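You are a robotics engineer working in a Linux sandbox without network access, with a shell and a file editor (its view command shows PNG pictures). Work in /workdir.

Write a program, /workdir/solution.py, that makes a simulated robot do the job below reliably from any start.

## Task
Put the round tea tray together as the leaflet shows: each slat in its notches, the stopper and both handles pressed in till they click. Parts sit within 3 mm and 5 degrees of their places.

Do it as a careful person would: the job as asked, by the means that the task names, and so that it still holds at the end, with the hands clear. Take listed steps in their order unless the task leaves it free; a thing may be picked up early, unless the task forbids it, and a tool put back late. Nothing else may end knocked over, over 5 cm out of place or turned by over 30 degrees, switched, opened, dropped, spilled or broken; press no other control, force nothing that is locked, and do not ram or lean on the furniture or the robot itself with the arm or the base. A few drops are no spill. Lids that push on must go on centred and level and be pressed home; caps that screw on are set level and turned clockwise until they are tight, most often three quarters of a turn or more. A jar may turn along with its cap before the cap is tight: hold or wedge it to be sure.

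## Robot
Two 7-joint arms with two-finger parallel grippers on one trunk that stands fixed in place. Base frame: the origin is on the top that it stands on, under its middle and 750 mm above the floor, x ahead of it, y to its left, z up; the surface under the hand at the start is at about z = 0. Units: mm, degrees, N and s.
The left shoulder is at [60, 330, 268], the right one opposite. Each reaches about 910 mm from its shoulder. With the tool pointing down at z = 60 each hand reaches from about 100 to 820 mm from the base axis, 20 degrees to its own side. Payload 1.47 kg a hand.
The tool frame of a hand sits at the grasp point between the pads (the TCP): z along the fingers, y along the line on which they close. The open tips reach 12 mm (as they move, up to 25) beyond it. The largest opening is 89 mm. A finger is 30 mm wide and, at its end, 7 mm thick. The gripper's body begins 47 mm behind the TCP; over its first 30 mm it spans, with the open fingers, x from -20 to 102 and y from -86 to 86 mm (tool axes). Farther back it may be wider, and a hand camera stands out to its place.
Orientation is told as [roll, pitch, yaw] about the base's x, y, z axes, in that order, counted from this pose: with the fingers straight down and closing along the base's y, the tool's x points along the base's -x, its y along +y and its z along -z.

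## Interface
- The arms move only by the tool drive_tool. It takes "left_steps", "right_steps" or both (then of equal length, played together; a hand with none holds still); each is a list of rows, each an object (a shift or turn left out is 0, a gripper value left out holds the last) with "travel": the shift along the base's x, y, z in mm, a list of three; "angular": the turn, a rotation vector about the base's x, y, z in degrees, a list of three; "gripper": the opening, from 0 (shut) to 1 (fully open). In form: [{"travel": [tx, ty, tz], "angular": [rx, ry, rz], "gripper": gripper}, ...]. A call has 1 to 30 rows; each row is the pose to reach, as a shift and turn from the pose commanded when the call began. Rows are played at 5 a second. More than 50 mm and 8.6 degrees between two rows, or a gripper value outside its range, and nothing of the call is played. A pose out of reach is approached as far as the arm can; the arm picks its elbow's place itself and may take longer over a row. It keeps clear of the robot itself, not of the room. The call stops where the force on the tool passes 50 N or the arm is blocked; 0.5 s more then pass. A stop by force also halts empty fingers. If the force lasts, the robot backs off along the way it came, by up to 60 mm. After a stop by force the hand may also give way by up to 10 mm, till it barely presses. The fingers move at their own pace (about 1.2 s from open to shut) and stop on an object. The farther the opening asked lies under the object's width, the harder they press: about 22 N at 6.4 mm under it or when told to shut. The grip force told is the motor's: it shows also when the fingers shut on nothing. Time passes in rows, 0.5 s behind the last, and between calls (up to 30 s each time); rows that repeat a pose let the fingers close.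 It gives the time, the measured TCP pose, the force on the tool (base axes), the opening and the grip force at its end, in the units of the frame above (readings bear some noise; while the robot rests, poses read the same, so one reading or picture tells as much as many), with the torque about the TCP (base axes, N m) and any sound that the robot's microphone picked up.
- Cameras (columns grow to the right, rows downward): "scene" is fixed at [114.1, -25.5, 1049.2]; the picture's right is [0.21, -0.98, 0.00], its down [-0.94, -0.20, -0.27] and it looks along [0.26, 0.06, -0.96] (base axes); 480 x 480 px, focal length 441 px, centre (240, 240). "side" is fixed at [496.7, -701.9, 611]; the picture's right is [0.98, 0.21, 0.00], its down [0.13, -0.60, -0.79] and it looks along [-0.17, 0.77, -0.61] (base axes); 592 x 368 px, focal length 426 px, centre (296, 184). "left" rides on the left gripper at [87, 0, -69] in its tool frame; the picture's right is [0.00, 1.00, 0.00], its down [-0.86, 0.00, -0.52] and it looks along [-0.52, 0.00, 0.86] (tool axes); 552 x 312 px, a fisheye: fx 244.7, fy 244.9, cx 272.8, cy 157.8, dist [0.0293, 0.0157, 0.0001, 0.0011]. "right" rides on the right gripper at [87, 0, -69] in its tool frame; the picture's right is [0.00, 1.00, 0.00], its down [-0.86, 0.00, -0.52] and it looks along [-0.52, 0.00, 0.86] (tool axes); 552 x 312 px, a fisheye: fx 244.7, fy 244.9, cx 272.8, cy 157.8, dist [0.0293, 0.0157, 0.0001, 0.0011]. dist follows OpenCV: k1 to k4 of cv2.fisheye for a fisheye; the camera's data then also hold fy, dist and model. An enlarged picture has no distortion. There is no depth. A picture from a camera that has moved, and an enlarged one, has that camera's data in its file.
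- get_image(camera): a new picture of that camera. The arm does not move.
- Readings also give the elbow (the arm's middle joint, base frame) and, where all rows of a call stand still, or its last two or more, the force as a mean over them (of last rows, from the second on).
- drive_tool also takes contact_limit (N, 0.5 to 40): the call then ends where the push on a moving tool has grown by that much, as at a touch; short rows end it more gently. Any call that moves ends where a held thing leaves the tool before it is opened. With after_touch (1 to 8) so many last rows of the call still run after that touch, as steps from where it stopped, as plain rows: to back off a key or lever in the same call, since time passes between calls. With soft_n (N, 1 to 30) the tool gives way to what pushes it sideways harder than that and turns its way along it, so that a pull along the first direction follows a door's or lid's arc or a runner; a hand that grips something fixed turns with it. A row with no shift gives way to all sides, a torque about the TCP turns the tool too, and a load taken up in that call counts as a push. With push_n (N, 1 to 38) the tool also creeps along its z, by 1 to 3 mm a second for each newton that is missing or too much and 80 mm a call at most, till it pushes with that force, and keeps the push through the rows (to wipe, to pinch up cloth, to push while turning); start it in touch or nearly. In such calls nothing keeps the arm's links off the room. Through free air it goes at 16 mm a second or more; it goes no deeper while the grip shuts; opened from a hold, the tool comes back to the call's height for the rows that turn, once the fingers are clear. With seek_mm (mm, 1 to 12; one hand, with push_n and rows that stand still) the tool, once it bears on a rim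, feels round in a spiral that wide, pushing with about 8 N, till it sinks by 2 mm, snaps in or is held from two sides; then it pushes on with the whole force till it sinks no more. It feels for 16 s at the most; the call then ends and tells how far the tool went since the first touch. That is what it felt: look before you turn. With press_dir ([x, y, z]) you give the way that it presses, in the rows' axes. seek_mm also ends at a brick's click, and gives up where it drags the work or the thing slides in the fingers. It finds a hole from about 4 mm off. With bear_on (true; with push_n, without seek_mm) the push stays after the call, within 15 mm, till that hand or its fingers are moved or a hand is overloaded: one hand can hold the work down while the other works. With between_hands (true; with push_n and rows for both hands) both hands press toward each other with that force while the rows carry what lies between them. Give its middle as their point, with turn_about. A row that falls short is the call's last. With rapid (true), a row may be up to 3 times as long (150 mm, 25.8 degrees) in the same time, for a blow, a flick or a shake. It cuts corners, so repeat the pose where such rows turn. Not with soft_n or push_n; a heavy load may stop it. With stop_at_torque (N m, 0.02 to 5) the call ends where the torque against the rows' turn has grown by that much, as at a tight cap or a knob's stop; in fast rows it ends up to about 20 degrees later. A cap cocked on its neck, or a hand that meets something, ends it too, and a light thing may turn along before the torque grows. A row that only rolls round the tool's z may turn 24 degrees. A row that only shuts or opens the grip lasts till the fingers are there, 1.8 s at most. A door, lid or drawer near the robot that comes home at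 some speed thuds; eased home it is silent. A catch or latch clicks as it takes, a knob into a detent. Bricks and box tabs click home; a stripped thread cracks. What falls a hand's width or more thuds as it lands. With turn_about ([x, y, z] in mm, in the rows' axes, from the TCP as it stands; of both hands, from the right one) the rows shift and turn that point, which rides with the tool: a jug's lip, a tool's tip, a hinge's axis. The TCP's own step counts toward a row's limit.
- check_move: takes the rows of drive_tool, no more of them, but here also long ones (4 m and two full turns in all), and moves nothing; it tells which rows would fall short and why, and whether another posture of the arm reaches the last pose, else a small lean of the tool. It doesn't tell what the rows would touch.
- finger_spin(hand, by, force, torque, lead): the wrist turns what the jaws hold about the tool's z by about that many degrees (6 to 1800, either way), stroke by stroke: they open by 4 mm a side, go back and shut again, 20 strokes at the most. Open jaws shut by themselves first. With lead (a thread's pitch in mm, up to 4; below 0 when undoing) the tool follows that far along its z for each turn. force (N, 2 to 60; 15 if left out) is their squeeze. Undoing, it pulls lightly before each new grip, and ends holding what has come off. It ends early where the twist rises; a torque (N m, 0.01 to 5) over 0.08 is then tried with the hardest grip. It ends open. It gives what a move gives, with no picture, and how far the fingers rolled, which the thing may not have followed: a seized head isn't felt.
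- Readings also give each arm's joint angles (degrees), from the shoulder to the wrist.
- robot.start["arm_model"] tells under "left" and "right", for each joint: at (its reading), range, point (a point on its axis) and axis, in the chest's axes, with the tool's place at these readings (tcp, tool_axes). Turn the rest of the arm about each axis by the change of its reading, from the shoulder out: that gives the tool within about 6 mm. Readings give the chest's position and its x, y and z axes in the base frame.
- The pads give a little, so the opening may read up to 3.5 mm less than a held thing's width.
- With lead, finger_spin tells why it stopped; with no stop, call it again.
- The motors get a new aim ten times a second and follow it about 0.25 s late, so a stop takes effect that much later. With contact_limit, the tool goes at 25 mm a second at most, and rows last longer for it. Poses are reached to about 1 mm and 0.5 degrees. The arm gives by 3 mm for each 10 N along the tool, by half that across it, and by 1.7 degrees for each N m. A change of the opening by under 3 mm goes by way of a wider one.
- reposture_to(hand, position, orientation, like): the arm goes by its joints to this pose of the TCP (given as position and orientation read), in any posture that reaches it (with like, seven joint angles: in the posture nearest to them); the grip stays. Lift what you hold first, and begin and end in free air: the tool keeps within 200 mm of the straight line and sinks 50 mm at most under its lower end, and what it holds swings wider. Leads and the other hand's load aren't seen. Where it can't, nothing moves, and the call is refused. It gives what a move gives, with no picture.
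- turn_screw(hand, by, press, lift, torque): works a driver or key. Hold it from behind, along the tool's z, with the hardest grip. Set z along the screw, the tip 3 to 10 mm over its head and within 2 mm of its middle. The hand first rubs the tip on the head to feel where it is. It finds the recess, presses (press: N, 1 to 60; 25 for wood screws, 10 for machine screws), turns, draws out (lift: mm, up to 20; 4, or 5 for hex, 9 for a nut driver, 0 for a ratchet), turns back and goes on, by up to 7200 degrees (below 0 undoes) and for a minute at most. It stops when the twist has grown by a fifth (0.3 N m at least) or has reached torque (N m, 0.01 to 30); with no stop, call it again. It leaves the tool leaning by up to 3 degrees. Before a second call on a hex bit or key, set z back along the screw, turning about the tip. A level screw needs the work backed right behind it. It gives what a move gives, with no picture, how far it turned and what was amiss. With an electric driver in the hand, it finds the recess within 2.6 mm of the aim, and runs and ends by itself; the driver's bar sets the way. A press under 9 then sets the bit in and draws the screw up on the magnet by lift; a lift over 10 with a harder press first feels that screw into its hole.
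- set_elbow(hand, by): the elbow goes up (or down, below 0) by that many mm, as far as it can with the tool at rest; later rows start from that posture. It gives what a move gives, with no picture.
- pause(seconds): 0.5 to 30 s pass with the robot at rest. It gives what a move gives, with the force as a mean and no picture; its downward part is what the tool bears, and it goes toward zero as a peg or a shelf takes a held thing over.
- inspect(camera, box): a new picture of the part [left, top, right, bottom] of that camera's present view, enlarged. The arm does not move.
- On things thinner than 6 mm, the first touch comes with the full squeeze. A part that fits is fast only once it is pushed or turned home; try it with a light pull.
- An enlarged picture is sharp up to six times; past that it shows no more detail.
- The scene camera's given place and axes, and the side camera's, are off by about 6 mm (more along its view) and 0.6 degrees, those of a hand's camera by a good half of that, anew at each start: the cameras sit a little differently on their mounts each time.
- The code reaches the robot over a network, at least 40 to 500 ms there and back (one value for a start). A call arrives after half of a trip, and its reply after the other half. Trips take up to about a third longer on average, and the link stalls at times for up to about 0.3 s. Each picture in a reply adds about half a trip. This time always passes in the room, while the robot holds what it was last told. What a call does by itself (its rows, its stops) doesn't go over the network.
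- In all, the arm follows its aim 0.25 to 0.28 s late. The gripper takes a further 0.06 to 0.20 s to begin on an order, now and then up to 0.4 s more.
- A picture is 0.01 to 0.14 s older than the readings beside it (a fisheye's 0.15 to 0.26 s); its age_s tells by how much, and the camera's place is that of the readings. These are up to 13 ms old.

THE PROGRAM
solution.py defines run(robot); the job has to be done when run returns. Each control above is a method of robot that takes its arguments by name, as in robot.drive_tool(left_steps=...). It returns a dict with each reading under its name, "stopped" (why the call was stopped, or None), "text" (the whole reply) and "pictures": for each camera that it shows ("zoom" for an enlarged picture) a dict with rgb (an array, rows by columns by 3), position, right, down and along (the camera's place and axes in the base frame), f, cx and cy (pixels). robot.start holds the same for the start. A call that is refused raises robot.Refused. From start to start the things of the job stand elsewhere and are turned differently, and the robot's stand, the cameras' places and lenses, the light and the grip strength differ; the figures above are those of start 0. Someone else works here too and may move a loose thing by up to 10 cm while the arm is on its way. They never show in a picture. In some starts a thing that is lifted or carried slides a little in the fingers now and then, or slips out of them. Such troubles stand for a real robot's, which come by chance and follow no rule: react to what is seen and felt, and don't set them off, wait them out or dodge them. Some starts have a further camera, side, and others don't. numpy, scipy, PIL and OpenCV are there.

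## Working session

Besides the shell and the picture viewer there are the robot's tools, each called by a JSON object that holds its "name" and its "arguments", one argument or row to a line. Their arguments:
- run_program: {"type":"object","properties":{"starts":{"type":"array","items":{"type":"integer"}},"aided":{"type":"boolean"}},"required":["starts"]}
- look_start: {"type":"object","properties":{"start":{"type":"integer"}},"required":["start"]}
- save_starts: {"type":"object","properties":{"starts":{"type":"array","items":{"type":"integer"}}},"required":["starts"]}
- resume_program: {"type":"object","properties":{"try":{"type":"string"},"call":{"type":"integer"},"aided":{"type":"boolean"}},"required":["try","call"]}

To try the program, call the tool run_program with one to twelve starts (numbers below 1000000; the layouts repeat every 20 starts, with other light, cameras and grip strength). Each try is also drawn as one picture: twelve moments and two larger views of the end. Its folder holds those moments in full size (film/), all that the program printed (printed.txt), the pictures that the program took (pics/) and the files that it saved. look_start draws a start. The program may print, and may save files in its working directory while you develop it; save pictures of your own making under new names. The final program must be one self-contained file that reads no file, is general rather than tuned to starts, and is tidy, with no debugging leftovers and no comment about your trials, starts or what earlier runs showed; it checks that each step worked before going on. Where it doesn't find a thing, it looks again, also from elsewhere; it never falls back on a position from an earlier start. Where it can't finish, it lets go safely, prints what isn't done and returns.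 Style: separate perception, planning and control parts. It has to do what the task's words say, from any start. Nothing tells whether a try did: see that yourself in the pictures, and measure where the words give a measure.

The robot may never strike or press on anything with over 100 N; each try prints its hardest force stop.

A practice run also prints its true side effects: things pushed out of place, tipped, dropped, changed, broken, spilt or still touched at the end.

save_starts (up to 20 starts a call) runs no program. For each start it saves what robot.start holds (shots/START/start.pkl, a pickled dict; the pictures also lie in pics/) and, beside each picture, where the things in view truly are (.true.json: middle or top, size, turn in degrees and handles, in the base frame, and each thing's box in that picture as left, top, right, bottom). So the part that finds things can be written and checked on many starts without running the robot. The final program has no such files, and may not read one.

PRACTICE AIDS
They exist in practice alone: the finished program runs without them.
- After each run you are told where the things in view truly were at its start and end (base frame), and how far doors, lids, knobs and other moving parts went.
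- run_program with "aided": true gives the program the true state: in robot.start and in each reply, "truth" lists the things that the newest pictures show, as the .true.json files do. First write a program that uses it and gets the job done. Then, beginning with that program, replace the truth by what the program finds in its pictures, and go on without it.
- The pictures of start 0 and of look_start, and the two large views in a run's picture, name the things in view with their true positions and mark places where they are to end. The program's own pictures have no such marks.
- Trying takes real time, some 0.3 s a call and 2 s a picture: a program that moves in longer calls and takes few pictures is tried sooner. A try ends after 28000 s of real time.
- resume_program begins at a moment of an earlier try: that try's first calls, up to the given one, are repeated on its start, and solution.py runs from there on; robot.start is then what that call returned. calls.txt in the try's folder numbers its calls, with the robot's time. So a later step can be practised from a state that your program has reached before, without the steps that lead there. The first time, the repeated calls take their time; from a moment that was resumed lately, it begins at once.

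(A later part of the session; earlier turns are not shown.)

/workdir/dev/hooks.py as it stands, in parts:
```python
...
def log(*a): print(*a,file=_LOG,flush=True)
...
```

```bash
cd /workdir; ls runs | awk -F_ '{print $1}' | uniq -c | tr '\n' ' '; echo; for d in runs/02[0-8]_*; do n=$(grep -c "slipped out" $d/printed.txt 2>/dev/null); m=$(grep -c "turned in the fingers" $d/printed.txt 2>/dev/null); echo "$(basename $d) slip $n turned $m $(grep 'slipped out' $d/printed.txt | cut -d: -f1 | tr '\n' ',') | $(grep -c 'tray is put' $d/printed.txt)"; done | awk '{print}' | column -c 200
```

```text
      1 002       1 003       1 004       3 005       2 006      10 007       8 008       2 009       1 010       4 011       1 012       1 013      12 014       1 015       1 016       1 017       1 018       1 019       1 020      12 021       1 022      12 023       1 024       1 025      12 026       1 027      12 028      12 032 bash: column: command not found
```

```bash
cd /workdir; for d in runs/014_* runs/02[1368]_*; do n=$(grep -c "slipped out" $d/printed.txt 2>/dev/null); m=$(grep -c "turned in the fingers" $d/printed.txt 2>/dev/null); s=$(basename $d); echo "$s L$(( ${s##*start} % 20 )) slip $n turned $m $(grep 'slipped out' $d/printed.txt | cut -d: -f1 | tr '\n' ',') | $(grep -c 'tray is put' $d/printed.txt)"; done | grep -v "slip 0 turned 0  | 1"
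```

```text
014_start201 L1 slip 0 turned 0  | 0
014_start202 L2 slip 0 turned 0  | 0
014_start203 L3 slip 0 turned 0  | 0
014_start205 L5 slip 0 turned 0  | 0
014_start206 L6 slip 0 turned 0  | 0
014_start210 L10 slip 0 turned 0  | 0
014_start212 L12 slip 0 turned 0  | 0
014_start214 L14 slip 0 turned 0  | 0
014_start217 L17 slip 0 turned 0  | 0
021_start306 L6 slip 0 turned 0  | 0
021_start308 L8 slip 1 turned 0 stopper, | 0
021_start309 L9 slip 0 turned 0  | 0
021_start312 L12 slip 0 turned 0  | 0
021_start314 L14 slip 1 turned 0 handle, | 1
021_start317 L17 slip 0 turned 0  | 0
023_start412 L12 slip 0 turned 0  | 0
023_start414 L14 slip 1 turned 0 handle, | 1
023_start419 L19 slip 0 turned 0  | 0
026_start501 L1 slip 0 turned 0  | 0
026_start503 L3 slip 1 turned 0 short pale slat, | 0
026_start507 L7 slip 1 turned 0 long pale slat, | 1
026_start512 L12 slip 3 turned 0 handle,handle,handle, | 0
028_start601 L1 slip 0 turned 0  | 0
028_start603 L3 slip 1 turned 0 long pale slat, | 0
028_start611 L11 slip 0 turned 0  | 0
028_start612 L12 slip 4 turned 0 bearer,bearer,long pale slat,long pale slat, | 0
028_start613 L13 slip 0 turned 0  | 0
028_start619 L19 slip 1 turned 0 stopper, | 1
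```

```bash
cd /workdir; cat src/30_perception.py
```

```text
# ======================================================================
# Perception: pictures, tall things, the tub and the parts
# ======================================================================

class View:
    """An enlarged picture of a hand camera, with the grippers that may cover things in it."""

    def __init__(self, picture, T, hand, shields):
        self.mounted, self.hand, self.shields = T, hand, shields
        self.f, self.centre = picture["f"], np.array([picture["cx"], picture["cy"]]) - 0.5
        self.log = np.log(cv2.GaussianBlur(picture["rgb"].astype(np.float32), (0, 0), 0.7) + 6)
        self.size = np.array(self.log.shape[1::-1])

    @property
    def T(self):
        return nudged(self.mounted, self.hand.camera_error)

    def project(self, points, T=None):
        """Pixels of the points, and the mm that a pixel spans there."""
        seen = apply(inv(self.T if T is None else T), points)
        scale = np.maximum(seen[..., 2], 1) / self.f
        return self.centre + seen[..., :2] / scale[..., None], scale

    def rays(self, pixels):
        return np.concatenate([(pixels - self.centre) / self.f, np.ones_like(pixels[..., :1])], -1) @ self.T[:3, :3].T

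    def sample(self, pixels, image=None):
        pixels = pixels.astype(np.float32)
        return cv2.remap(self.log if image is None else image, pixels[..., 0], pixels[..., 1], cv2.INTER_LINEAR,
                         borderMode=cv2.BORDER_REPLICATE)

    def open_mask(self):
        """The pixels that no gripper covers."""
        mask = np.ones(self.size[::-1], np.uint8)
        for shield in self.shields:
            for corners in shield.corners():
                cut = np.linspace(corners[:, None], corners[None], 9).reshape(-1, 3)
                pixels, scale = self.project(cut)
                pixels = pixels[scale * self.f > 20]
                if len(pixels) > 2:
                    cv2.fillConvexPoly(mask, cv2.convexHull(pixels.astype(np.int32)), 0)
        mask[[0, -1]] = mask[:, [0, -1]] = 0
        return cv2.erode(mask, np.ones((15, 15), np.uint8))

    def shows(self, points, pixels):
        shown = ((pixels > 4) & (pixels < self.size - 5)).all(1)
        for shield in self.shields:
            shown &= ~shield.hides(points, self.T[:3, 3], 0.3)
        return shown


class Plan:
    """A level grid over the table, on which pictures are laid."""

    def __init__(self, views, height, cell=2.0):
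        feet = np.array([view.T[:2, 3] for view in views])
        self.corner, self.cell = np.maximum(feet.min(0) - 380, (60, -700)), cell
        counts = (np.minimum(feet.max(0) + 300, (720, 700)) - self.corner) / cell
        self.points = self.place(np.moveaxis(np.indices(counts.astype(int)), 0, -1), height)
        self.layers = []
        for view in views:
            pixels = view.project(self.points)[0]
            self.layers.append((view.sample(pixels), view.sample(pixels, view.open_mask()) > 0))

    def place(self, cells, height):
        cells = np.asarray(cells, float)
        return np.concatenate([self.corner + self.cell * cells, np.full_like(cells[..., :1], height)], -1)

    def cells(self, points):
        return (points[..., :2] - self.corner) / self.cell

    def fuse(self, measure):
        """Mean of a measure over the pictures, where the better lit ones count more."""
        total, weight = 0.0, 1e-6
        for log, seen in self.layers:
            if seen.any():
                light = log @ LIGHT
                share = seen * np.exp(2 * cv2.blur(light - np.median(light[seen]), (9, 9)))
                total, weight = total + share * measure(log, seen), weight + share
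        return (total / weight).astype(np.float32)


def clutter_map(views):
    """A function that tells how much detail the table shows at some points; bare table has least."""
    def detail(log, _):
        return np.abs(cv2.GaussianBlur(log, (0, 0), 0.8) - cv2.GaussianBlur(log, (0, 0), 3)).max(2)

    plan = Plan(views, 0, cell=2.5)
    amount = plan.fuse(detail)
    amount = cv2.blur(np.where(amount > 0, amount, amount.max() / 4), (17, 17))
    return lambda points: ndimage.map_coordinates(amount, plan.cells(points).T, order=0, cval=1).mean()


def grey_things(views):
    """Points over what is greyer than the wooden table: the low boards, and the cloth, which is lighter and higher.
    Glare looks grey too, but not from all sides."""
    plan, warmths, lights = Plan(views, 8), [], []
    for log, seen in plan.layers:
        for values, weights in ((warmths, tint(1, 1)), (lights, LIGHT)):
            value = cv2.blur(log @ weights, (3, 3))
            values.append(np.where(seen, value - np.median(value[seen]), -9))
    lightest = np.max(lights, 0)
    warmth = np.where(np.array(lights) > lightest - 0.5, warmths, -9).max(0)
    grey = ndimage.binary_opening((warmth < -0.15) & (lightest > -9), iterations=2)
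    labels, heights = ndimage.label(ndimage.binary_closing(grey, iterations=2))[0], np.zeros(grey.shape)
    for label in np.flatnonzero(np.bincount(labels.ravel()) > 400)[1:]:
        region = labels == label
        table = np.percentile(lightest[ndimage.binary_dilation(region, iterations=20) & ~region], 65)
        heights[region] = CLOTH_HEIGHT if np.median(lightest[region]) > table + 0.14 else BOARD_HEIGHT
    return np.column_stack([plan.points[heights > 0, :2], heights[heights > 0]])


def tall_points(views, floor=48.0):
    """Points on things taller than the parts, by a plane sweep through nearby pictures."""
    def texture(view):
        small = cv2.resize(view.log, None, fx=0.5, fy=0.5, interpolation=cv2.INTER_AREA)
        detail = small - cv2.GaussianBlur(small, (0, 0), 2.5)
        return np.dstack([detail @ LIGHT, view.open_mask()[::2, ::2]])

    main, eye = views[0], views[0].T[:3, 3]
    (own, seen), others = np.moveaxis(texture(main), 2, 0), [(view, texture(view)) for view in views[1:]]
    rays = main.rays(2 * np.moveaxis(np.indices(own.shape)[::-1], 0, -1) + 0.5)
    heights = eye[2] - 1 / np.linspace(1 / (eye[2] + 150), 1 / (eye[2] - 310), 90)
    frame = np.array([(0, 0), (0, 99), (99, 99), (99, 0)])
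    energy, costs = cv2.blur(own * own, (7, 7)), []
    for height in heights:
        corners = rays[frame[:, 1], frame[:, 0]]
        corners = eye + corners * (height - eye[2]) / corners[:, 2:]
        worst = 0
        for view, image in others:
            warp = cv2.getPerspectiveTransform(np.float32(view.project(corners)[0] - 0.5) / 2, np.float32(frame))
            theirs, covered = np.moveaxis(cv2.warpPerspective(image, warp, own.shape[::-1]), 2, 0)
            cost = cv2.blur((own - theirs) ** 2, (7, 7)) / (energy + cv2.blur(theirs * theirs, (7, 7)) + 1e-4)
            worst = np.maximum(worst, np.where(covered > 0.99, cost, -1 if height < floor and height > -10 else 1))
        costs.append(worst)
    costs = np.array(costs, np.float32)
    best, least = costs.argmin(0), costs.min(0)
    rival = np.where(np.abs(np.arange(len(heights))[:, None, None] - best) > 3, costs, 1).min(0)
    low = costs[heights < floor - 12].min(0)
    sure = (seen > 0) & (energy > 3e-4) & (least < 0.2) & (least < 0.7 * rival) & (least < 0.5 * low)
    sure &= (heights[best] > floor) & (best < len(heights) - 1)
    points = eye + rays[sure] * ((heights[best[sure]] - eye[2]) / rays[sure][:, 2])[:, None]
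    return points[cKDTree(points).query_ball_point(points, 12, return_length=True) >= 25] if sure.any() else points


def solid_points(points, least=120):
    """The points without the small specks among them."""
    if not len(points):
        return points
    cells = ((points[:, :2] - points[:, :2].min(0)) // 8).astype(int)
    filled = np.zeros(cells.max(0) + 1, bool)
    filled[tuple(cells.T)] = True
    labels = ndimage.label(filled, np.ones((3, 3)))[0][tuple(cells.T)]
    return points[np.bincount(labels)[labels] >= least]


@dataclass(eq=False)
class Fit:
    T: np.ndarray
    shape: Shape = None
    support: float = 0.0        # share of the model's edges that the pictures bear out
    length: float = 0.0         # mm of edge seen in a picture, on average
    mount: np.ndarray = None
    measured: bool = False      # from close by

    @property
    def cloud(self):
        return apply(self.T, self.shape.skin)

    def on_table(self):
        """The pose, raised if it reaches below the table."""
        return shifted(self.T, max(-self.cloud[:, 2].min(), 0) * Z)

    def box(self, margin=0.0):
        size = self.shape.size / 2 + margin
        return Boxes(np.column_stack([-size, size]), self.T)


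OUTLINE_MOVES = np.float32(list(itertools.product(*[np.linspace(-0.85, 0.85, 13)] * 2, *[np.linspace(-0.4, 0.4, 5)] * 2)))


def common_move(steps, pixels, normals):
    """Index along each normal under the shift, swell and turn of the whole outline that meets most edges."""
    count = steps.shape[1] // 2
    spokes = pixels - pixels.mean(0)
    spokes /= np.linalg.norm(spokes, axis=1).max()
    effects = np.column_stack([normals, (spokes * normals).sum(1), (spokes[:, ::-1] * (1, -1) * normals).sum(1)])
    some = slice(None, None, len(steps) // 110 + 1)
    table = np.pad(np.minimum(steps[some], 0.2), ((0, 0), (2 * count,) * 2)).astype(np.float32)
    index = np.float32(count * effects[some]) @ OUTLINE_MOVES.T
    index += np.float32(3 * count + 0.5 + table.shape[1] * np.arange(len(table)))[:, None]
    gain = table.take(index.astype(np.int32)).mean(0) * (1 - 0.08 * (OUTLINE_MOVES ** 2).sum(1))
    return count * (1 + effects @ OUTLINE_MOVES[gain.argmax()])


def find_steps(view, pixels, normals, weights, reach, together):
    """Offset in pixels and strength of the best edge along each normal.

    With LIGHT any step in brightness counts, else a fall of the tint outward."""
    stride = max(reach / 10, 0.7)
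    count, width = int(np.ceil(reach / stride)), 2 if weights is LIGHT else 3
    offsets = stride * np.arange(-count - width - 1, count + width + 2)
    lines = pixels[:, None] + offsets[:, None] * normals[:, None]
    aside = 1.5 * normals[:, None, ::-1] * (1, -1)
    profile = sum(view.sample(lines + k * aside) for k in (-1, 0, 1)) @ weights / 3
    if weights is not LIGHT:
        behind = np.median(profile[:, -count // 2 - width:], axis=1, keepdims=True)
        profile = 0.3 * np.tanh(np.maximum(profile - behind, -0.05) / 0.3)
    steps = ndimage.correlate1d(profile, np.r_[np.ones(width), 0, -np.ones(width)] / width)[:, width:-width]
    steps = np.abs(steps) if weights is LIGHT else steps
    inner, index = steps[:, 1:-1], np.arange(2 * count + 1)
    if together:
        near = np.exp(-((index - common_move(inner, pixels, normals)[:, None]) / 2) ** 2)
    else:
        near = 1 - 0.4 * (index / count - 1) ** 2
    peaks = (inner >= steps[:, :-2]) & (inner >= steps[:, 2:])
    best, rows = (inner * peaks * near).argmax(1), np.arange(len(steps))
    before, peak, after = (steps[rows, best + k] for k in range(3))
    between = np.clip((before - after) / np.minimum(2 * (before - 2 * peak + after), -1e-6), -0.5, 0.5)
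    return stride * (best - count + between), np.maximum(peak, 0) * peaks[rows, best]


def fit_edges(edges, T, views, weights, reaches, freedom, axes=None, calibrate=False):
    """Moves a model from pose T until its edges lie on those in the pictures.

    edges(T, view, camera) gives the edge points, their pixels, outward normals and spacing.
    reaches are the search distances of the rounds, and freedom is how far the model may shift
    and turn along axes. With calibrate, the error of the camera's mount is fitted as well."""
    axes = np.eye(3) if axes is None else axes
    mount = (4, 4, 4, 0.5, 0.5, 0.5)
    spread = np.r_[freedom, 0.3, np.full(3 * len(views), 0.3), mount if calibrate else []]
    state, fit = np.zeros(len(spread)), Fit(T)
    contrast = 0.08 if weights is LIGHT else 0.12
    for reach in reaches:
        blocks = []
        for index, view in enumerate(views):
            jitter = slice(7 + 3 * index, 10 + 3 * index)
            camera = shifted(nudged(view.T, state[-6:]) if calibrate else view.T, state[jitter])
            points, pixels, normals, spacing = edges(T, view, camera)
            if len(points) < 8:
                continue
            scale = view.project(points, camera)[1]
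            offsets, strength = find_steps(view, pixels, normals, weights, max(reach / scale.mean(), 2.5), reach > 6)
            slope = -((pixels - view.centre) * normals).sum(1) / view.f
            across = np.column_stack([normals, slope]) @ camera[:3, :3].T
            J = np.zeros((len(points), len(state)))
            J[:, :6] = np.hstack([across @ axes, np.radians(np.cross(points - T[:3, 3], across)) @ axes])
            J[:, 6], J[:, jitter] = scale * (weights is not LIGHT), -across
            if calibrate:
                lever = np.radians(np.cross(points - camera[:3, 3], across))
                J[:, -6:] = -np.hstack([across @ camera[:3, :3], lever @ camera[:3, :3]])
            blocks.append((J, offsets * scale - J[:, 6] * state[6], np.minimum(strength / contrast, 1),
                           np.maximum(0.8 * scale, 0.3), np.broadcast_to(spacing, len(points))))
        if not blocks:
            return Fit(T)
        J, miss, trust, blur, spacing = map(np.concatenate, zip(*blocks))
        step = np.zeros(len(state))
        for loose in (0.8, 0.4, 0.2, 0.12):
            width = np.maximum(loose * reach, blur)
            weight = trust ** 2 * spacing / spacing.mean() / (1 + ((miss - J @ step) / width) ** 2) ** 2 / (3 * blur ** 2)
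            step = np.linalg.solve((J.T * weight) @ J + np.diag(spread ** -2), J.T @ (weight * miss) - state / spread ** 2)
        state += step
        T = pose(T[:3, 3] + axes @ step[:3], rot(axes @ step[3:6]) @ T[:3, :3])
        borne = trust * np.exp(-0.5 * ((miss - J @ step) / blur) ** 2)
        fit = Fit(T, None, np.average(borne, weights=spacing), spacing.sum() / len(views), mount=state[-6:])
    return fit


@lru_cache(maxsize=1)
def tub_lines():
    """The tub's sharp edges as points with their directions."""
    ear = TUB_HEIGHT - 0.35
    circles = [(88.1, TUB_HEIGHT - 0.15, 70, (0, 0)), (86.1, TUB_FLOOR, 70, (0, 0)), (5.0, TUB_FLOOR - 1.5, 16, (0, 0))]
    circles += [(3.4, ear, 14, (a * HOLE_X, b * HOLE_Y)) for a in (1, -1) for b in (1, -1)]
    lines = [(ring(*circle), np.cross(Z, ring(1, 0, circle[2]))) for circle in circles]
    sides = ((-30, 115.1), (30, 115.1), 24), ((31.9, 96), (31.9, 113), 12), ((-31.9, 96), (-31.9, 113), 12)
    for s, (a, b, count) in itertools.product((1, -1), sides):
        a, b = np.r_[s * np.array(a), ear], np.r_[s * np.array(b), ear]
        lines.append((np.linspace(a, b, count), np.tile(unit(b - a), (count, 1))))
    return tuple(map(np.vstack, zip(*lines)))


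def tub_edges(T, view, camera, covers=()):
    points, along = tub_lines()
    eye = apply(inv(T), camera[:3, 3])
    at_rim = points + (eye - points) * ((TUB_HEIGHT - points[:, 2]) / (eye[2] - points[:, 2]))[:, None]
    sunk = points[:, 2] <= TUB_FLOOR
    rim = ~sunk & (np.hypot(points[:, 0], points[:, 1]) < 90)
    shown = ~(sunk & (np.hypot(at_rim[:, 0], at_rim[:, 1]) > 85.5))
    shown &= ~(rim & (((eye - points) * unit(points * (1, 1, 0))).sum(1) > -17))
    points, along = apply(T, points), along @ T[:3, :3].T
    pixels = view.project(points, camera)[0]
    shown &= view.shows(points, pixels)
    for cover in covers:
        shown &= ~cover.hides(points, camera[:3, 3], 1.5)
    normals = unit(view.project(points + 0.1 * along, camera)[0] - pixels)[:, ::-1] * (1, -1)
    return points[shown], pixels[shown], normals[shown], 3.0


def measure_tub(T, views, covers=(), rough=False, turn=10.0, calibrate=False):
    """The tub's pose from a guess at it, which may be rough, and off by about turn degrees."""
    reaches = ((14, 10, 7, 4, 3) if rough else ()) + (2.5, 2, 1.5, 1, 1)
    freedom = (20, 20, 0.2, 0.03, 0.03, turn)
    return fit_edges(partial(tub_edges, covers=covers), T, views, LIGHT, reaches, freedom, calibrate=calibrate)


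def spot_tub(views):
    """The tub's rough pose, from its green rim and ears, or None."""
    def green(log, seen):
        lit = seen & (log @ LIGHT > np.median((log @ LIGHT)[seen]) - 0.3)
        red, yellow = (v - np.median(v[lit]) for v in (log @ tint(red=1), log @ tint(yellow=1)))
        return (red < -0.06) & (yellow > -0.13)

    plan = Plan(views, TUB_HEIGHT - 4)
    mask = plan.fuse(green)
    x, y = np.indices((121, 121)) * plan.cell - 60 * plan.cell
    radius = np.hypot(x, y)
    rim, around = (radius > 84) & (radius < TUB_RADIUS), (radius > 97) & (radius < 112)
    match = cv2.filter2D(mask, -1, np.float32(rim / rim.sum() - around / around.sum()), borderType=cv2.BORDER_CONSTANT)
    if match.max() < 0.33:
        return None
    centre = plan.place(np.unravel_index(match.argmax(), match.shape), 0)
    ear = np.array([(x, s * y, 0) for x in range(-30, 31, 4) for y in (100, 104, 108, 112) for s in (1, -1)])
    options = [pose(centre, rot(angle * Z)) for angle in range(-90, 90)]
    return max(options, key=lambda T: ndimage.map_coordinates(mask, plan.cells(apply(T, ear)).T, order=1).sum())


def silhouette(T, view, camera, shape, covers=()):
    """Points along the outline of a part, as a camera sees it."""
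    corners = apply(T, shape.corners)
    flat, scale = view.project(corners, camera)
    flat = np.clip(flat, -3000, 3000).astype(np.float32)
    firsts = np.cumsum([0] + [len(piece) for piece in shape.pieces])
    hulls = [a + cv2.convexHull(flat[a:b], returnPoints=False)[:, 0] for a, b in zip(firsts, firsts[1:])]
    a, b = np.concatenate(hulls), np.concatenate([np.roll(hull, -1) for hull in hulls])
    lengths = np.linalg.norm(flat[b] - flat[a], axis=1) * (scale[a] + scale[b]) / 2
    ends = np.cumsum(lengths)
    spacing = max(2 * scale.mean(), shape.size.max() / 120, 0.6)
    along = np.arange(spacing / 2, ends[-1], spacing)
    edge = np.searchsorted(ends, along)
    a, b = a[edge], b[edge]
    points = corners[b] + ((ends[edge] - along) / lengths[edge])[:, None] * (corners[a] - corners[b])
    pixels = view.project(points, camera)[0]
    normals = unit(flat[b] - flat[a])[:, ::-1] * (1, -1)
    shown = view.shows(points, pixels)
    if len(hulls) > 1:
        body = np.zeros(view.size[::-1], np.uint8)
        for hull in hulls:
            cv2.fillConvexPoly(body, np.rint(flat[hull] * 8).astype(np.int32), 255, shift=3)
        shown &= view.sample((pixels + 2.2 * normals)[None], body)[0] < 100
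    for cover in covers:
        shown[shown] = ~cover.hides(points[shown], camera[:3, 3], 0.3)
    at_end = np.abs((points[shown] - T[:3, 3]) @ T[:3, 0]) > max(shape.size[0] / 2 - 9, 30)
    return points[shown], pixels[shown], normals[shown], spacing * (1 + 4 * at_end)


def fit_part(shape, T, views, reaches, rise=20.0, freedom=None, axes=None, covers=()):
    """Fits a part's outline. Unless a freedom is given, it may slide over the table, move up or down
    by about rise, and turn as far as its form lets that be seen."""
    if freedom is None:
        freedom = (20, 20, rise, *{"slat": (1.5, 10, 15), "bearer": (8, 8, 10)}.get(shape.kind, (20, 20, 20)))
        axes = rot(heading(T[:, 0]) * Z)
    fit = fit_edges(partial(silhouette, shape=shape, covers=covers), T, views, shape.tint, reaches, freedom, axes)
    fit.shape = shape
    return fit


def colour_agrees(fit, views, slack=0.0):
    """Whether a fitted part has the colour of its kind: red, dark wood, or yellowish."""
    points, shades = apply(fit.T, fit.shape.outline), []
    for view in views:
        pixels = view.project(points)[0]
        pixels = pixels[view.shows(points, pixels)]
        if len(pixels) > 5:
            colour = np.median(view.sample(pixels[None])[0], 0) - np.median(view.log[::8, ::8], (0, 1)) / 2
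            shades += [colour @ tint(1, -0.6)] * len(pixels)
    low, high = fit.shape.shade
    return bool(shades) and low - slack < np.median(shades) < high + slack


def best_views(views, point, count):
    """The pictures that show a point best, from different sides."""
    chosen = []
    around = point + np.vstack([ring(50, 0, 6), ring(12, 0, 6)])
    shown = {view: view.shows(around, view.project(around)[0]).mean() for view in views}
    for view in sorted(views, key=lambda view: np.linalg.norm(view.T[:3, 3] - point) / (shown[view] + 1e-3)):
        if shown[view] > 0.4 and all(np.linalg.norm(view.T[:3, 3] - other.T[:3, 3]) > 45 for other in chosen):
            chosen.append(view)
    return chosen[:count]


def best_fit(shape, guesses, views, reaches, keep=3, solids=(), **options):
    """The best fit from several guesses, of which the poor ones are dropped early. It must not reach into solids."""
    def attempt(T, rounds):
        fit = fit_part(shape, T, views, rounds, **options)
        fit.support *= all(np.mean(solid.distance(apply(fit.T, shape.outline)) < -1.5) < 0.1 for solid in solids)
        return fit

    early = sorted((attempt(T, reaches[:2]) for T in guesses), key=lambda fit: -fit.support)
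    return max((attempt(fit.T, reaches[2:]) for fit in early[:keep]), key=lambda fit: fit.support)


def measure_part(rough, views, covers, shapes, solids=()):
    """A loose part's pose from close pictures, or None. Each way in which it may lie is tried, and for a long part
    each long one among the shapes, laid from either end. If it was taken for the first shape, that has the doubt."""
    fits = []
    for shape in filter(rough.shape.resembles, dict.fromkeys(shapes)):
        excess = (shape.size[0] - rough.shape.size[0]) / 2
        guesses = [rough.T] * (shape is rough.shape)
        for x in (excess, -excess) if abs(excess) > 2 else (0,):
            guesses += shape.lying_at(apply(rough.T, x * X), heading(rough.T[:, 0]))
        keep = 5 if shape is rough.shape else 2
        fit = best_fit(shape, guesses, views, (9, 5, 3, 2, 2, 2), keep, solids, rise=8, covers=covers)
        if fit.support > 0.45 and colour_agrees(fit, views, 0.07 * (fit.support > 0.65)):
            fits.append(fit)
    fit = max(fits, key=lambda fit: fit.support + 0.05 * (fit.shape is rough.shape is shapes[0]), default=None)
    if fit:
        fit.measured, fit.T = True, fit.on_table()
        if fit.shape is STOPPER:
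            fit.T = pose(fit.T[:3, 3], frame_from(x=Z + 0.2 * X, z=fit.T[:3, 2]))
    return fit


def measure_held(shape, guess, tool, width, views):
    """The pose of a part that may have slid between the pads of a tool, mainly in their own plane."""
    rock, centre = 6 if width > 40 else 1.2, pose(tip_reach(width) * Z)
    slides = [pose((x, 0, z), rot(turn * Y)) for x, z, turn in
              ((0, 0, 0), (9, 0, 0), (-9, 0, 0), (0, 6, 0), (0, 0, 12), (0, 0, -12))]
    guesses = [tool @ centre @ slide @ inv(tool @ centre) @ guess for slide in slides]
    return best_fit(shape, guesses, views, (7, 5, 3, 2, 1.5, 1, 1), freedom=(6, 0.4, 4, rock, 8, rock), axes=tool[:3, :3])


def check_held(shape, guess, tool, view):
    """The pose of a part in a tool from the tool's own camera, which cannot tell its depth or its pitch."""
    return fit_part(shape, guess, [view], (4, 3, 2, 1.5, 1), freedom=(3, 0.4, 0.02, 0.1, 0.02, 1), axes=tool[:3, :3])


def measure_fitted(shape, T, views, covers):
    """The pose of a part at or near its place T."""
    freedom = (20, 20, 8, 0.02 if shape.long else 10, 10, 15)
    return best_fit(shape, [T, shifted(T, 5 * Z)], views, (4, 3, 2, 1.5, 1.5), freedom=freedom, axes=T[:3, :3], covers=covers)


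def likely_poses(shape, plan, mark, level):
    """Yields guesses at a part's pose for each peak of the match between its top view and a map of its tint."""
    size = int(shape.size.max() / 2 / plan.cell) + 7
    poses = [spin(turn * Z) for turn in range(0, 180, 4)] if shape.long else shape.lying_at((0, 0, 0), 0)
    around = np.moveaxis(np.indices((2 * size + 1,) * 2), 0, -1) * plan.cell - size * plan.cell
    matches = []
    for T in poses:
        body = np.ones(around.shape[:2], np.uint8)
        body[tuple(np.rint(apply(T, shape.skin[::3])[:, :2] / plan.cell).astype(int).T + size)] = 0
        off = cv2.distanceTransform(body, cv2.DIST_L2, 3) * plan.cell
        body, halo = off < 1, (off > 5) & (off < 11)
        kernel = np.float32(body / body.sum() - 0.6 * halo / halo.sum())
        matches.append(cv2.filter2D(mark, -1, kernel, borderType=cv2.BORDER_CONSTANT))
    matches = np.array(matches)
    match = matches.max(0)
    while match.max() > 0.1:
        peak = np.unravel_index(match.argmax(), match.shape)
        position, order = plan.place(peak, level), np.argsort(-matches[:, peak[0], peak[1]])
        best = shifted(poses[order[0]], position)
        yield shape.lying_at(position, heading(best[:, 0])) if shape.long else [shifted(poses[k], position) for k in order[:5]]
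        local = np.abs(apply(inv(best), plan.points)[..., :2])
        match[(local < (shape.size[0] / 2, 12)).all(2) if shape.long else np.linalg.norm(plan.points - position, axis=2) < 20] = 0


def overlap(fit, other):
    """Share of one part that lies where the other does, seen from above."""
    distances = cKDTree(apply(other.T, other.shape.outline)[:, :2]).query(apply(fit.T, fit.shape.outline)[:, :2])[0]
    return np.mean(distances < 4)


def share_out(fits, wanted):
    """Picks among rival fits, at most one to a place, those that best make up the wanted shapes."""
    places = []
    for fit in sorted(fits, key=lambda fit: -fit.support):
        place = next((place for place in places if max(overlap(fit, place[0]), overlap(place[0], fit)) > 0.4), None)
        place.append(fit) if place else places.append([fit])
    table = [[next((fit for fit in place if fit.shape is shape), None) for shape in wanted] for place in places]
    worth = np.reshape([fit.support if fit else 0 for row in table for fit in row], (len(places), len(wanted)))
    return [table[row][column] for row, column in zip(*linear_sum_assignment(-worth)) if table[row][column]]


def spot_parts(views, wanted, sought, solids=(), level=16.0):
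    """Rough fits of the wanted parts at about some level; sought tells for points whether a part may lie there."""
    plan = Plan(views, level + 1, cell=2.5)
    disc = cv2.getStructuringElement(cv2.MORPH_ELLIPSE, (17, 17))

    def narrow(shape, log, seen):
        value = cv2.GaussianBlur(log @ shape.tint, (0, 0), 0.6)
        ground = cv2.dilate(cv2.erode(np.where(seen, value, 9), disc), disc)
        return np.tanh(np.maximum(value - ground - 0.04, 0) / (0.6 if shape is STOPPER else 0.2))

    free, found = sought(plan.points), []
    for group in ([BEARER, *SLATS[:3]], [SLATS[3]], [STOPPER], [HANDLE]):
        fits = []
        for shape in filter(wanted.count, group):
            mark = plan.fuse(partial(narrow, shape)) * free
            for count, guesses in enumerate(itertools.islice(likely_poses(shape, plan, mark, level), 14)):
                near, sure = best_views(views, guesses[0][:3, 3], 3), [fit for fit in fits if fit.support > 0.6]
                if count > 1 and len(group) == 1 and len(share_out(sure, [shape] * 2)) >= wanted.count(shape):
                    break
                if colour_agrees(Fit(guesses[0], shape), near) or not shape.long:
                    fit = best_fit(shape, guesses, near, (12, 7, 4, 3, 2.5), 2, solids, rise=2.5)
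                    if fit.support > 0.4 and -20 < fit.T[2, 3] - level < 29 and colour_agrees(fit, near):
                        fits.append(fit)
        for fit in share_out([fit for fit in fits if all(overlap(fit, other) < 0.4 for other in found)],
                             [shape for shape in wanted if shape in group]):
            found.append(fit)
            free &= cKDTree(fit.cloud[:, :2]).query(plan.points[..., :2], distance_upper_bound=9)[0] > 9
    return found
```

```bash
cd /workdir; for r in 907 901 900; do echo == $r; n=$(grep -n "INJECT handle" runs/032_start$r/log.txt | tail -1 | cut -d: -f1); sed -n "$n,\$p" runs/032_start$r/log.txt | grep -v "^  #\|  Q " | cut -c1-150 | head -24; done; cat dev/vw.py
```

```text
== 907
   INJECT handle over [301.   -5.4 114.9] yaw -179.7 pitch -0.1 roll 0.0
      TRUE brass handle [314.  -6.  64.] 91.0 0
== recover  [real 1699 cpu 77]
== find_part   [real 1699 cpu 77]
== find_tub right  [real 1699 cpu 77]
 measure_tub [616, 618, 620]  [301.3  99.9   0. ] yaw 0.0 pitch 0.0 roll 0.0 s 0.75 l 354 0.0s
 measure_tub [616, 618, 620]  [301.3  99.9   0. ] yaw 0.0 pitch 0.0 roll 0.0 s 0.75 l 354 0.1s
== survey  [real 1715 cpu 77]
== find_tub right  [real 1748 cpu 82]
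 measure_tub [636, 638, 640]  [301.3  99.8   0.1] yaw 0.2 pitch 0.0 roll 0.0 s 0.74 l 357 0.0s
 measure_tub [636, 638, 640]  [301.3  99.8   0.1] yaw 0.2 pitch 0.0 roll 0.0 s 0.74 l 357 0.1s
== survey  [real 1769 cpu 82]
== find_tub right  [real 1799 cpu 86]
 measure_tub [656, 658, 660]  [301.1  99.7   0.1] yaw 0.2 pitch 0.0 roll 0.0 s 0.75 l 356 0.0s
 measure_tub [656, 658, 660]  [301.1  99.7   0.1] yaw 0.2 pitch 0.0 roll 0.0 s 0.75 l 356 0.1s
== survey  [real 1819 cpu 86]
 spot_parts [663, 665, 667, 670, 672, 674] handle [284.3 210.2  16.9] yaw -0.0 pitch 0.9 roll -0.6 s 0.42 l 252 1.3s
 measure_part [676, 679] None 0.4s
   SETBACK find_part Lost it was not found
== recover  [real 1862 cpu 90]
== find_part   [real 1862 cpu 90]
== find_tub right  [real 1862 cpu 90]
 measure_tub [682, 684, 686]  [301.3 100.1  -0.1] yaw 0.2 pitch 0.0 roll 0.0 s 0.77 l 373 0.0s
 measure_tub [682, 684, 686]  [301.3 100.1  -0.1] yaw 0.2 pitch 0.0 roll 0.0 s 0.77 l 373 0.1s
== 901
   INJECT handle over [ 301.6 -106.9  112.6] yaw -0.1 pitch 0.0 roll 0.0
      TRUE brass handle [ 336. -102.   27.] -77.0 95
== recover  [real 1758 cpu 71]
== find_part   [real 1758 cpu 71]
== find_tub right  [real 1758 cpu 71]
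 measure_tub [672, 674, 677]  [301.6  -0.6   0. ] yaw 0.1 pitch 0.0 roll 0.0 s 0.75 l 407 0.0s
 measure_tub [672, 674, 677]  [301.6  -0.6   0. ] yaw 0.1 pitch 0.0 roll 0.0 s 0.75 l 407 0.1s
== survey  [real 1773 cpu 71]
 spot_parts [679, 681, 683, 686, 688, 690] handle [331.8 -92.6   8.5] yaw 102.4 pitch -5.8 roll 93.7 s 0.44 l 291 1.4s
 measure_part [694, 696] None 0.4s
== find_tub right  [real 1816 cpu 75]
 measure_tub [698, 700, 703]  [301.5  -0.7  -0. ] yaw 0.1 pitch 0.0 roll 0.0 s 0.75 l 406 0.0s
 measure_tub [698, 700, 703]  [301.5  -0.7  -0. ] yaw 0.1 pitch 0.0 roll 0.0 s 0.75 l 406 0.1s
== survey  [real 1832 cpu 76]
 spot_parts [705, 707, 709, 712, 714, 716] handle [331.5 -97.7  28.6] yaw 10.4 pitch -2.2 roll -5.7 s 0.44 l 237 1.3s
 measure_part [720, 724] None 0.5s
== find_tub right  [real 1880 cpu 80]
 measure_tub [727, 729, 732]  [301.5  -0.5  -0. ] yaw 0.1 pitch 0.1 roll 0.0 s 0.76 l 408 0.0s
 measure_tub [727, 729, 732]  [301.5  -0.5  -0. ] yaw 0.1 pitch 0.1 roll 0.0 s 0.76 l 408 0.1s
== survey  [real 1899 cpu 80]
   SETBACK find_part Lost it was not found
== recover  [real 1926 cpu 84]
== find_part   [real 1926 cpu 84]
== find_tub right  [real 1926 cpu 84]
== 900
   INJECT handle transit [ 251.7 -215.9  195.9] yaw 66.4 pitch 0.3 roll 1.0
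      TRUE brass handle [ 291. -142.   28.] 156.0 170
== recover  [real 1913 cpu 71]
== find_part   [real 1913 cpu 71]
== find_tub right  [real 1913 cpu 71]
 measure_tub [692, 694, 697]  [300.9  -0.6  -0. ] yaw -0.2 pitch 0.0 roll -0.0 s 0.82 l 405 0.0s
 measure_tub [692, 694, 697]  [300.9  -0.6  -0. ] yaw -0.2 pitch 0.0 roll -0.0 s 0.82 l 405 0.1s
== survey  [real 1929 cpu 71]
== find_tub right  [real 1955 cpu 74]
 measure_tub [713, 715, 718]  [300.9  -0.6  -0. ] yaw -0.2 pitch 0.0 roll -0.0 s 0.81 l 407 0.0s
 measure_tub [713, 715, 718]  [300.9  -0.6  -0. ] yaw -0.2 pitch 0.0 roll -0.0 s 0.81 l 407 0.1s
== survey  [real 1972 cpu 74]
== find_tub right  [real 1998 cpu 76]
 measure_tub [734, 736, 739]  [300.9  -0.5  -0.1] yaw -0.2 pitch 0.0 roll -0.0 s 0.82 l 408 0.0s
 measure_tub [734, 736, 739]  [300.9  -0.5  -0.1] yaw -0.2 pitch 0.0 roll -0.0 s 0.82 l 408 0.1s
== survey  [real 2017 cpu 77]
 spot_parts [741, 743, 745, 748, 750, 752] handle [287.   82.2  18.4] yaw 4.9 pitch 3.5 roll 9.3 s 0.42 l 250 1.3s
 measure_part [754, 756] None 0.4s
   SETBACK find_part Lost it was not found
== recover  [real 2053 cpu 80]
== find_part   [real 2053 cpu 80]
== find_tub right  [real 2053 cpu 80]
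 measure_tub [759, 761, 764]  [300.8  -0.6  -0.1] yaw -0.2 pitch 0.0 roll -0.0 s 0.81 l 405 0.0s
 measure_tub [759, 761, 764]  [300.8  -0.6  -0.1] yaw -0.2 pitch 0.0 roll -0.0 s 0.81 l 405 0.1s
# usage: vw.py out size run:call ...   montage of the program's pictures
import sys,pickle,cv2,numpy as np
size=int(sys.argv[2]); ims=[]
for a in sys.argv[3:]:
    r,c=a.split(':')
    for k in c.split(','):
        d=pickle.load(open(f'/workdir/runs/{r}/v/{k}.pkl','rb')); im=cv2.imdecode(d[0]['rgb'],1)[...,::-1]
        im=np.clip(255*(im/np.percentile(im,99.5))**0.7,0,255).astype(np.uint8)
        s=size/max(im.shape[:2]); im=cv2.resize(im,None,fx=s,fy=s,interpolation=cv2.INTER_AREA); t=np.zeros((size,size,3),np.uint8); t[:im.shape[0],:im.shape[1]]=im[:size,:size]
        cv2.putText(t,f'{r[-3:]}:{k}',(4,16),0,.5,(0,255,255),1); ims.append(t)
n=max(1,min(1500//size,len(ims)))
ims+= [np.zeros_like(ims[0])]*(-len(ims)%n)
cv2.imwrite(sys.argv[1],np.vstack([np.hstack(ims[k:k+n]) for k in range(0,len(ims),n)]))
```

```bash
cd /workdir; python dev/vw.py /tmp/a.png 480 032_start907:616,618,620 032_start901:672,677,694 032_start900:692,694,697
```

```text
(no output)
```

View /tmp/a.png

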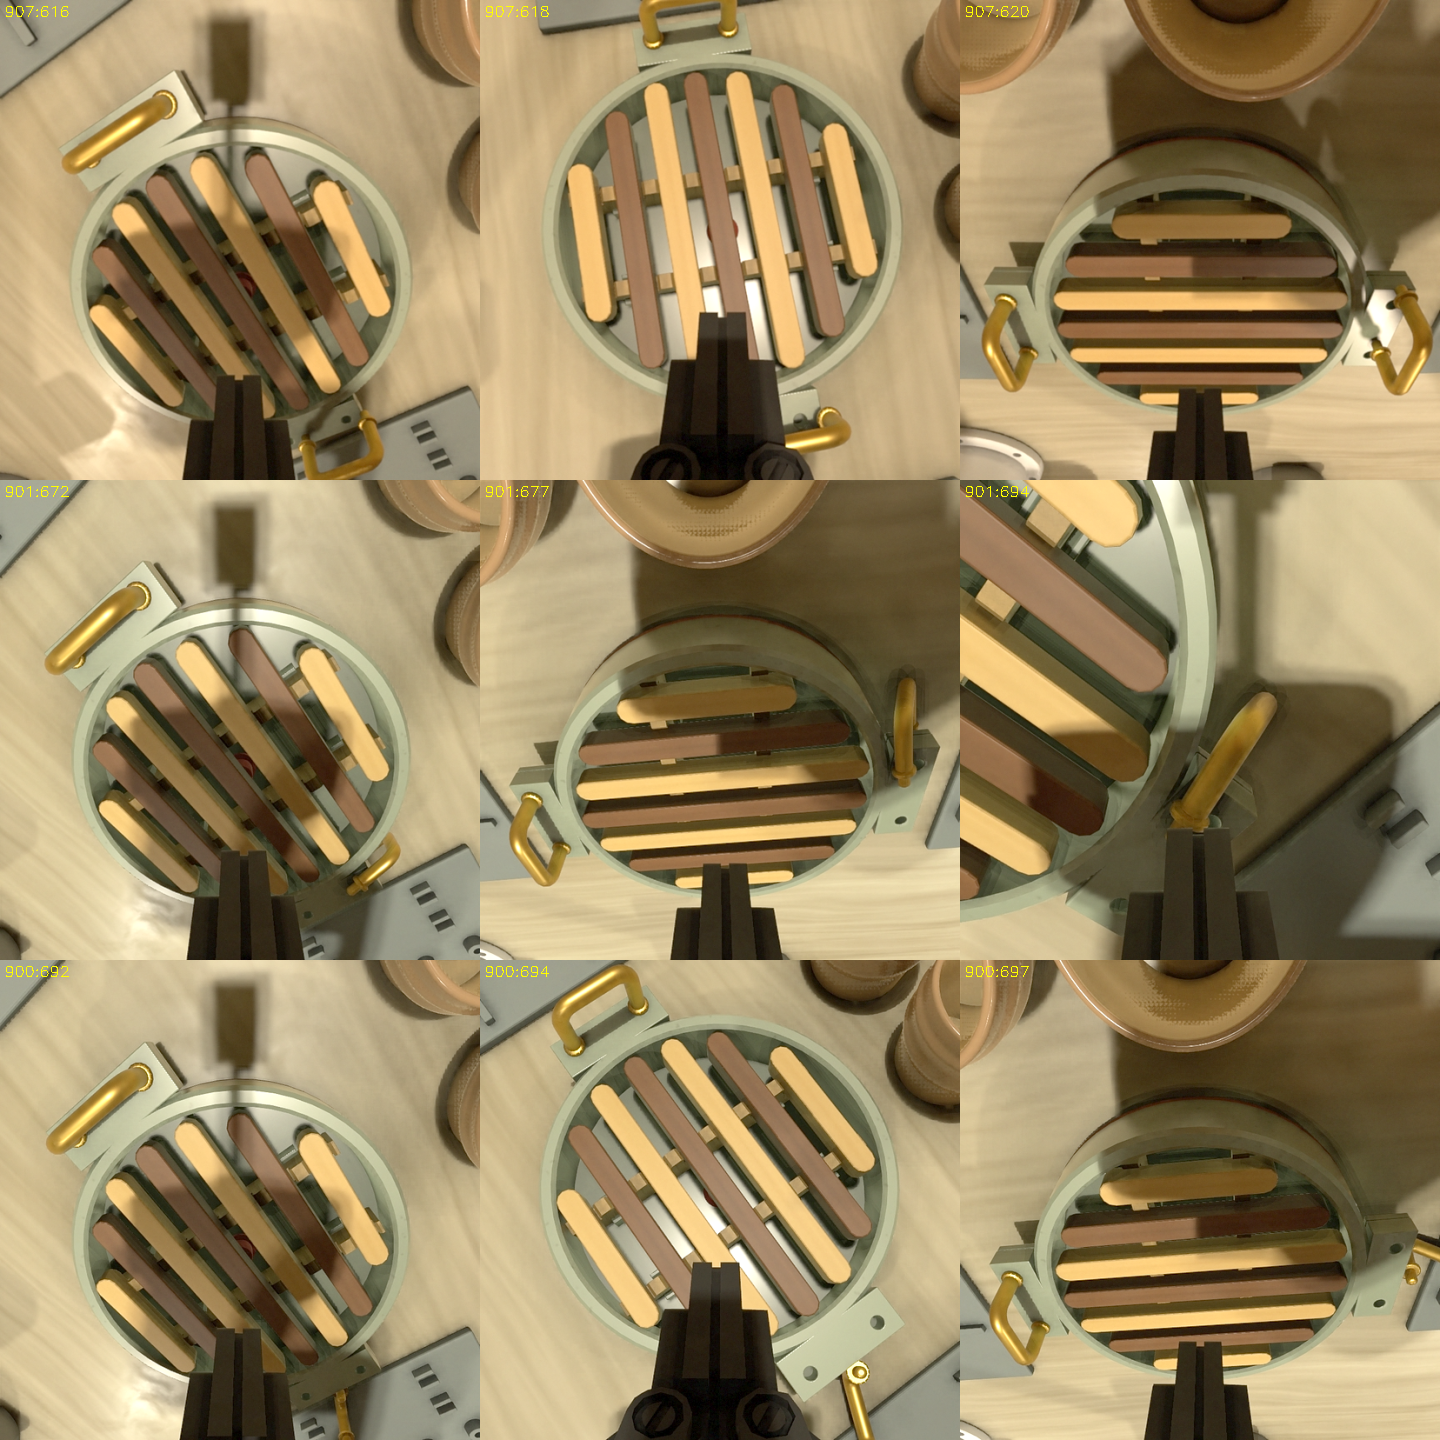

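```bash
cd /workdir; python - <<'E'
import re,glob
for d in sorted(glob.glob('runs/02[1368]_*')):
    L=open(d+'/log.txt').read().split('\n')
    last=-9
    for i,l in enumerate(L):
        if 'SETBACK' in l and 'Dropped' in l and i-last>4:
            last=i
            # back to last closing
            j=i
            while j>0 and not L[j].startswith('== grasp') and not L[j].startswith('== pass_over'): j-=1
            calls=[x for x in L[j:i] if x.startswith('  #')]
            out=[]
            for c in calls:
                m=re.search(r't=(\d+) (\w+) (\w).*-> \[([^\]]*)\].* o ([\d.]+)',c)
                if m: out.append(f"{m[2][:3]}{m[3]} t{m[1]} {[round(float(v)) for v in m[4].split(',')]} o{m[5]}")
            print(d[5:],L[j][:12],l.split()[1],' | '.join(out[-5:-1]))
E
```

```text
021_start308 == pass_over pass_over dril t153 [310, 329, 338] o22.9
021_start314 == grasp lef grasp dril t792 [213, -260, 48] o61.5 | dril t795 [212, -259, 34] o61.5 | dril t796 [213, -260, 36] o51.4
023_start414 == grasp lef grasp dril t703 [220, -261, 47] o61.5 | dril t706 [218, -260, 34] o61.5 | dril t708 [218, -260, 36] o51.6 | dril t710 [217, -259, 42] o12.9
026_start503 == grasp lef line_up dril t569 [403, 296, 42] o13.1 | dril t571 [404, 295, 51] o13.1 | dril t574 [404, 295, 96] o12.4 | repl t576 [187, 3, 97] o0.1
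026_start507 == grasp lef grasp dril t278 [187, 276, 32] o24.9 | dril t280 [187, 276, 33] o13.7 | dril t281 [186, 276, 33] o0.0 | dril t285 [186, 276, 97] o0.0
026_start512 == grasp rig grasp drir t755 [365, -207, 46] o55.0 | drir t758 [359, -205, 33] o55.0 | drir t760 [360, -205, 33] o50.5 | drir t764 [360, -205, 87] o0.0
026_start512 == grasp rig grasp drir t1008 [181, -295, 44] o17.0 | drir t1011 [177, -293, 31] o17.0 | drir t1013 [177, -293, 31] o8.3 | drir t1017 [176, -293, 94] o0.0
026_start512 == grasp rig grasp drir t1058 [190, -329, 41] o12.5 | drir t1062 [184, -338, 31] o12.5 | drir t1063 [184, -338, 31] o8.4 | drir t1067 [185, -339, 80] o0.1
028_start603 == grasp lef line_up dril t267 [267, 173, 46] o12.7 | dril t269 [267, 172, 54] o12.7 | dril t272 [267, 173, 97] o11.8 | repl t273 [267, 171, 97] o0.0
028_start612 == pass_over pass_over dril t187 [310, 330, 338] o16.5 | repr t191 [210, -5, 199] o0.0
028_start612 == grasp lef grasp dril t237 [270, 24, 46] o16.5 | dril t239 [270, 23, 45] o7.9 | dril t241 [270, 24, 54] o7.9 | dril t243 [270, 24, 89] o0.1
028_start612 == grasp lef grasp dril t411 [266, 214, 45] o22.0 | dril t412 [266, 214, 45] o13.3 | dril t414 [265, 215, 54] o13.3 | dril t417 [266, 214, 96] o0.0
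028_start612 == grasp lef grasp dril t460 [240, 235, 47] o22.9 | dril t461 [240, 235, 47] o14.0 | dril t464 [241, 235, 56] o0.0 | dril t466 [241, 235, 106] o0.0
028_start619 == grasp lef insert repl t137 [301, 0, 110] o14.0 | dril t139 [300, -1, 110] o0.2 | dril t142 [300, 0, 59] o0.2 | dril t145 [300, 0, 45] o0.2
```

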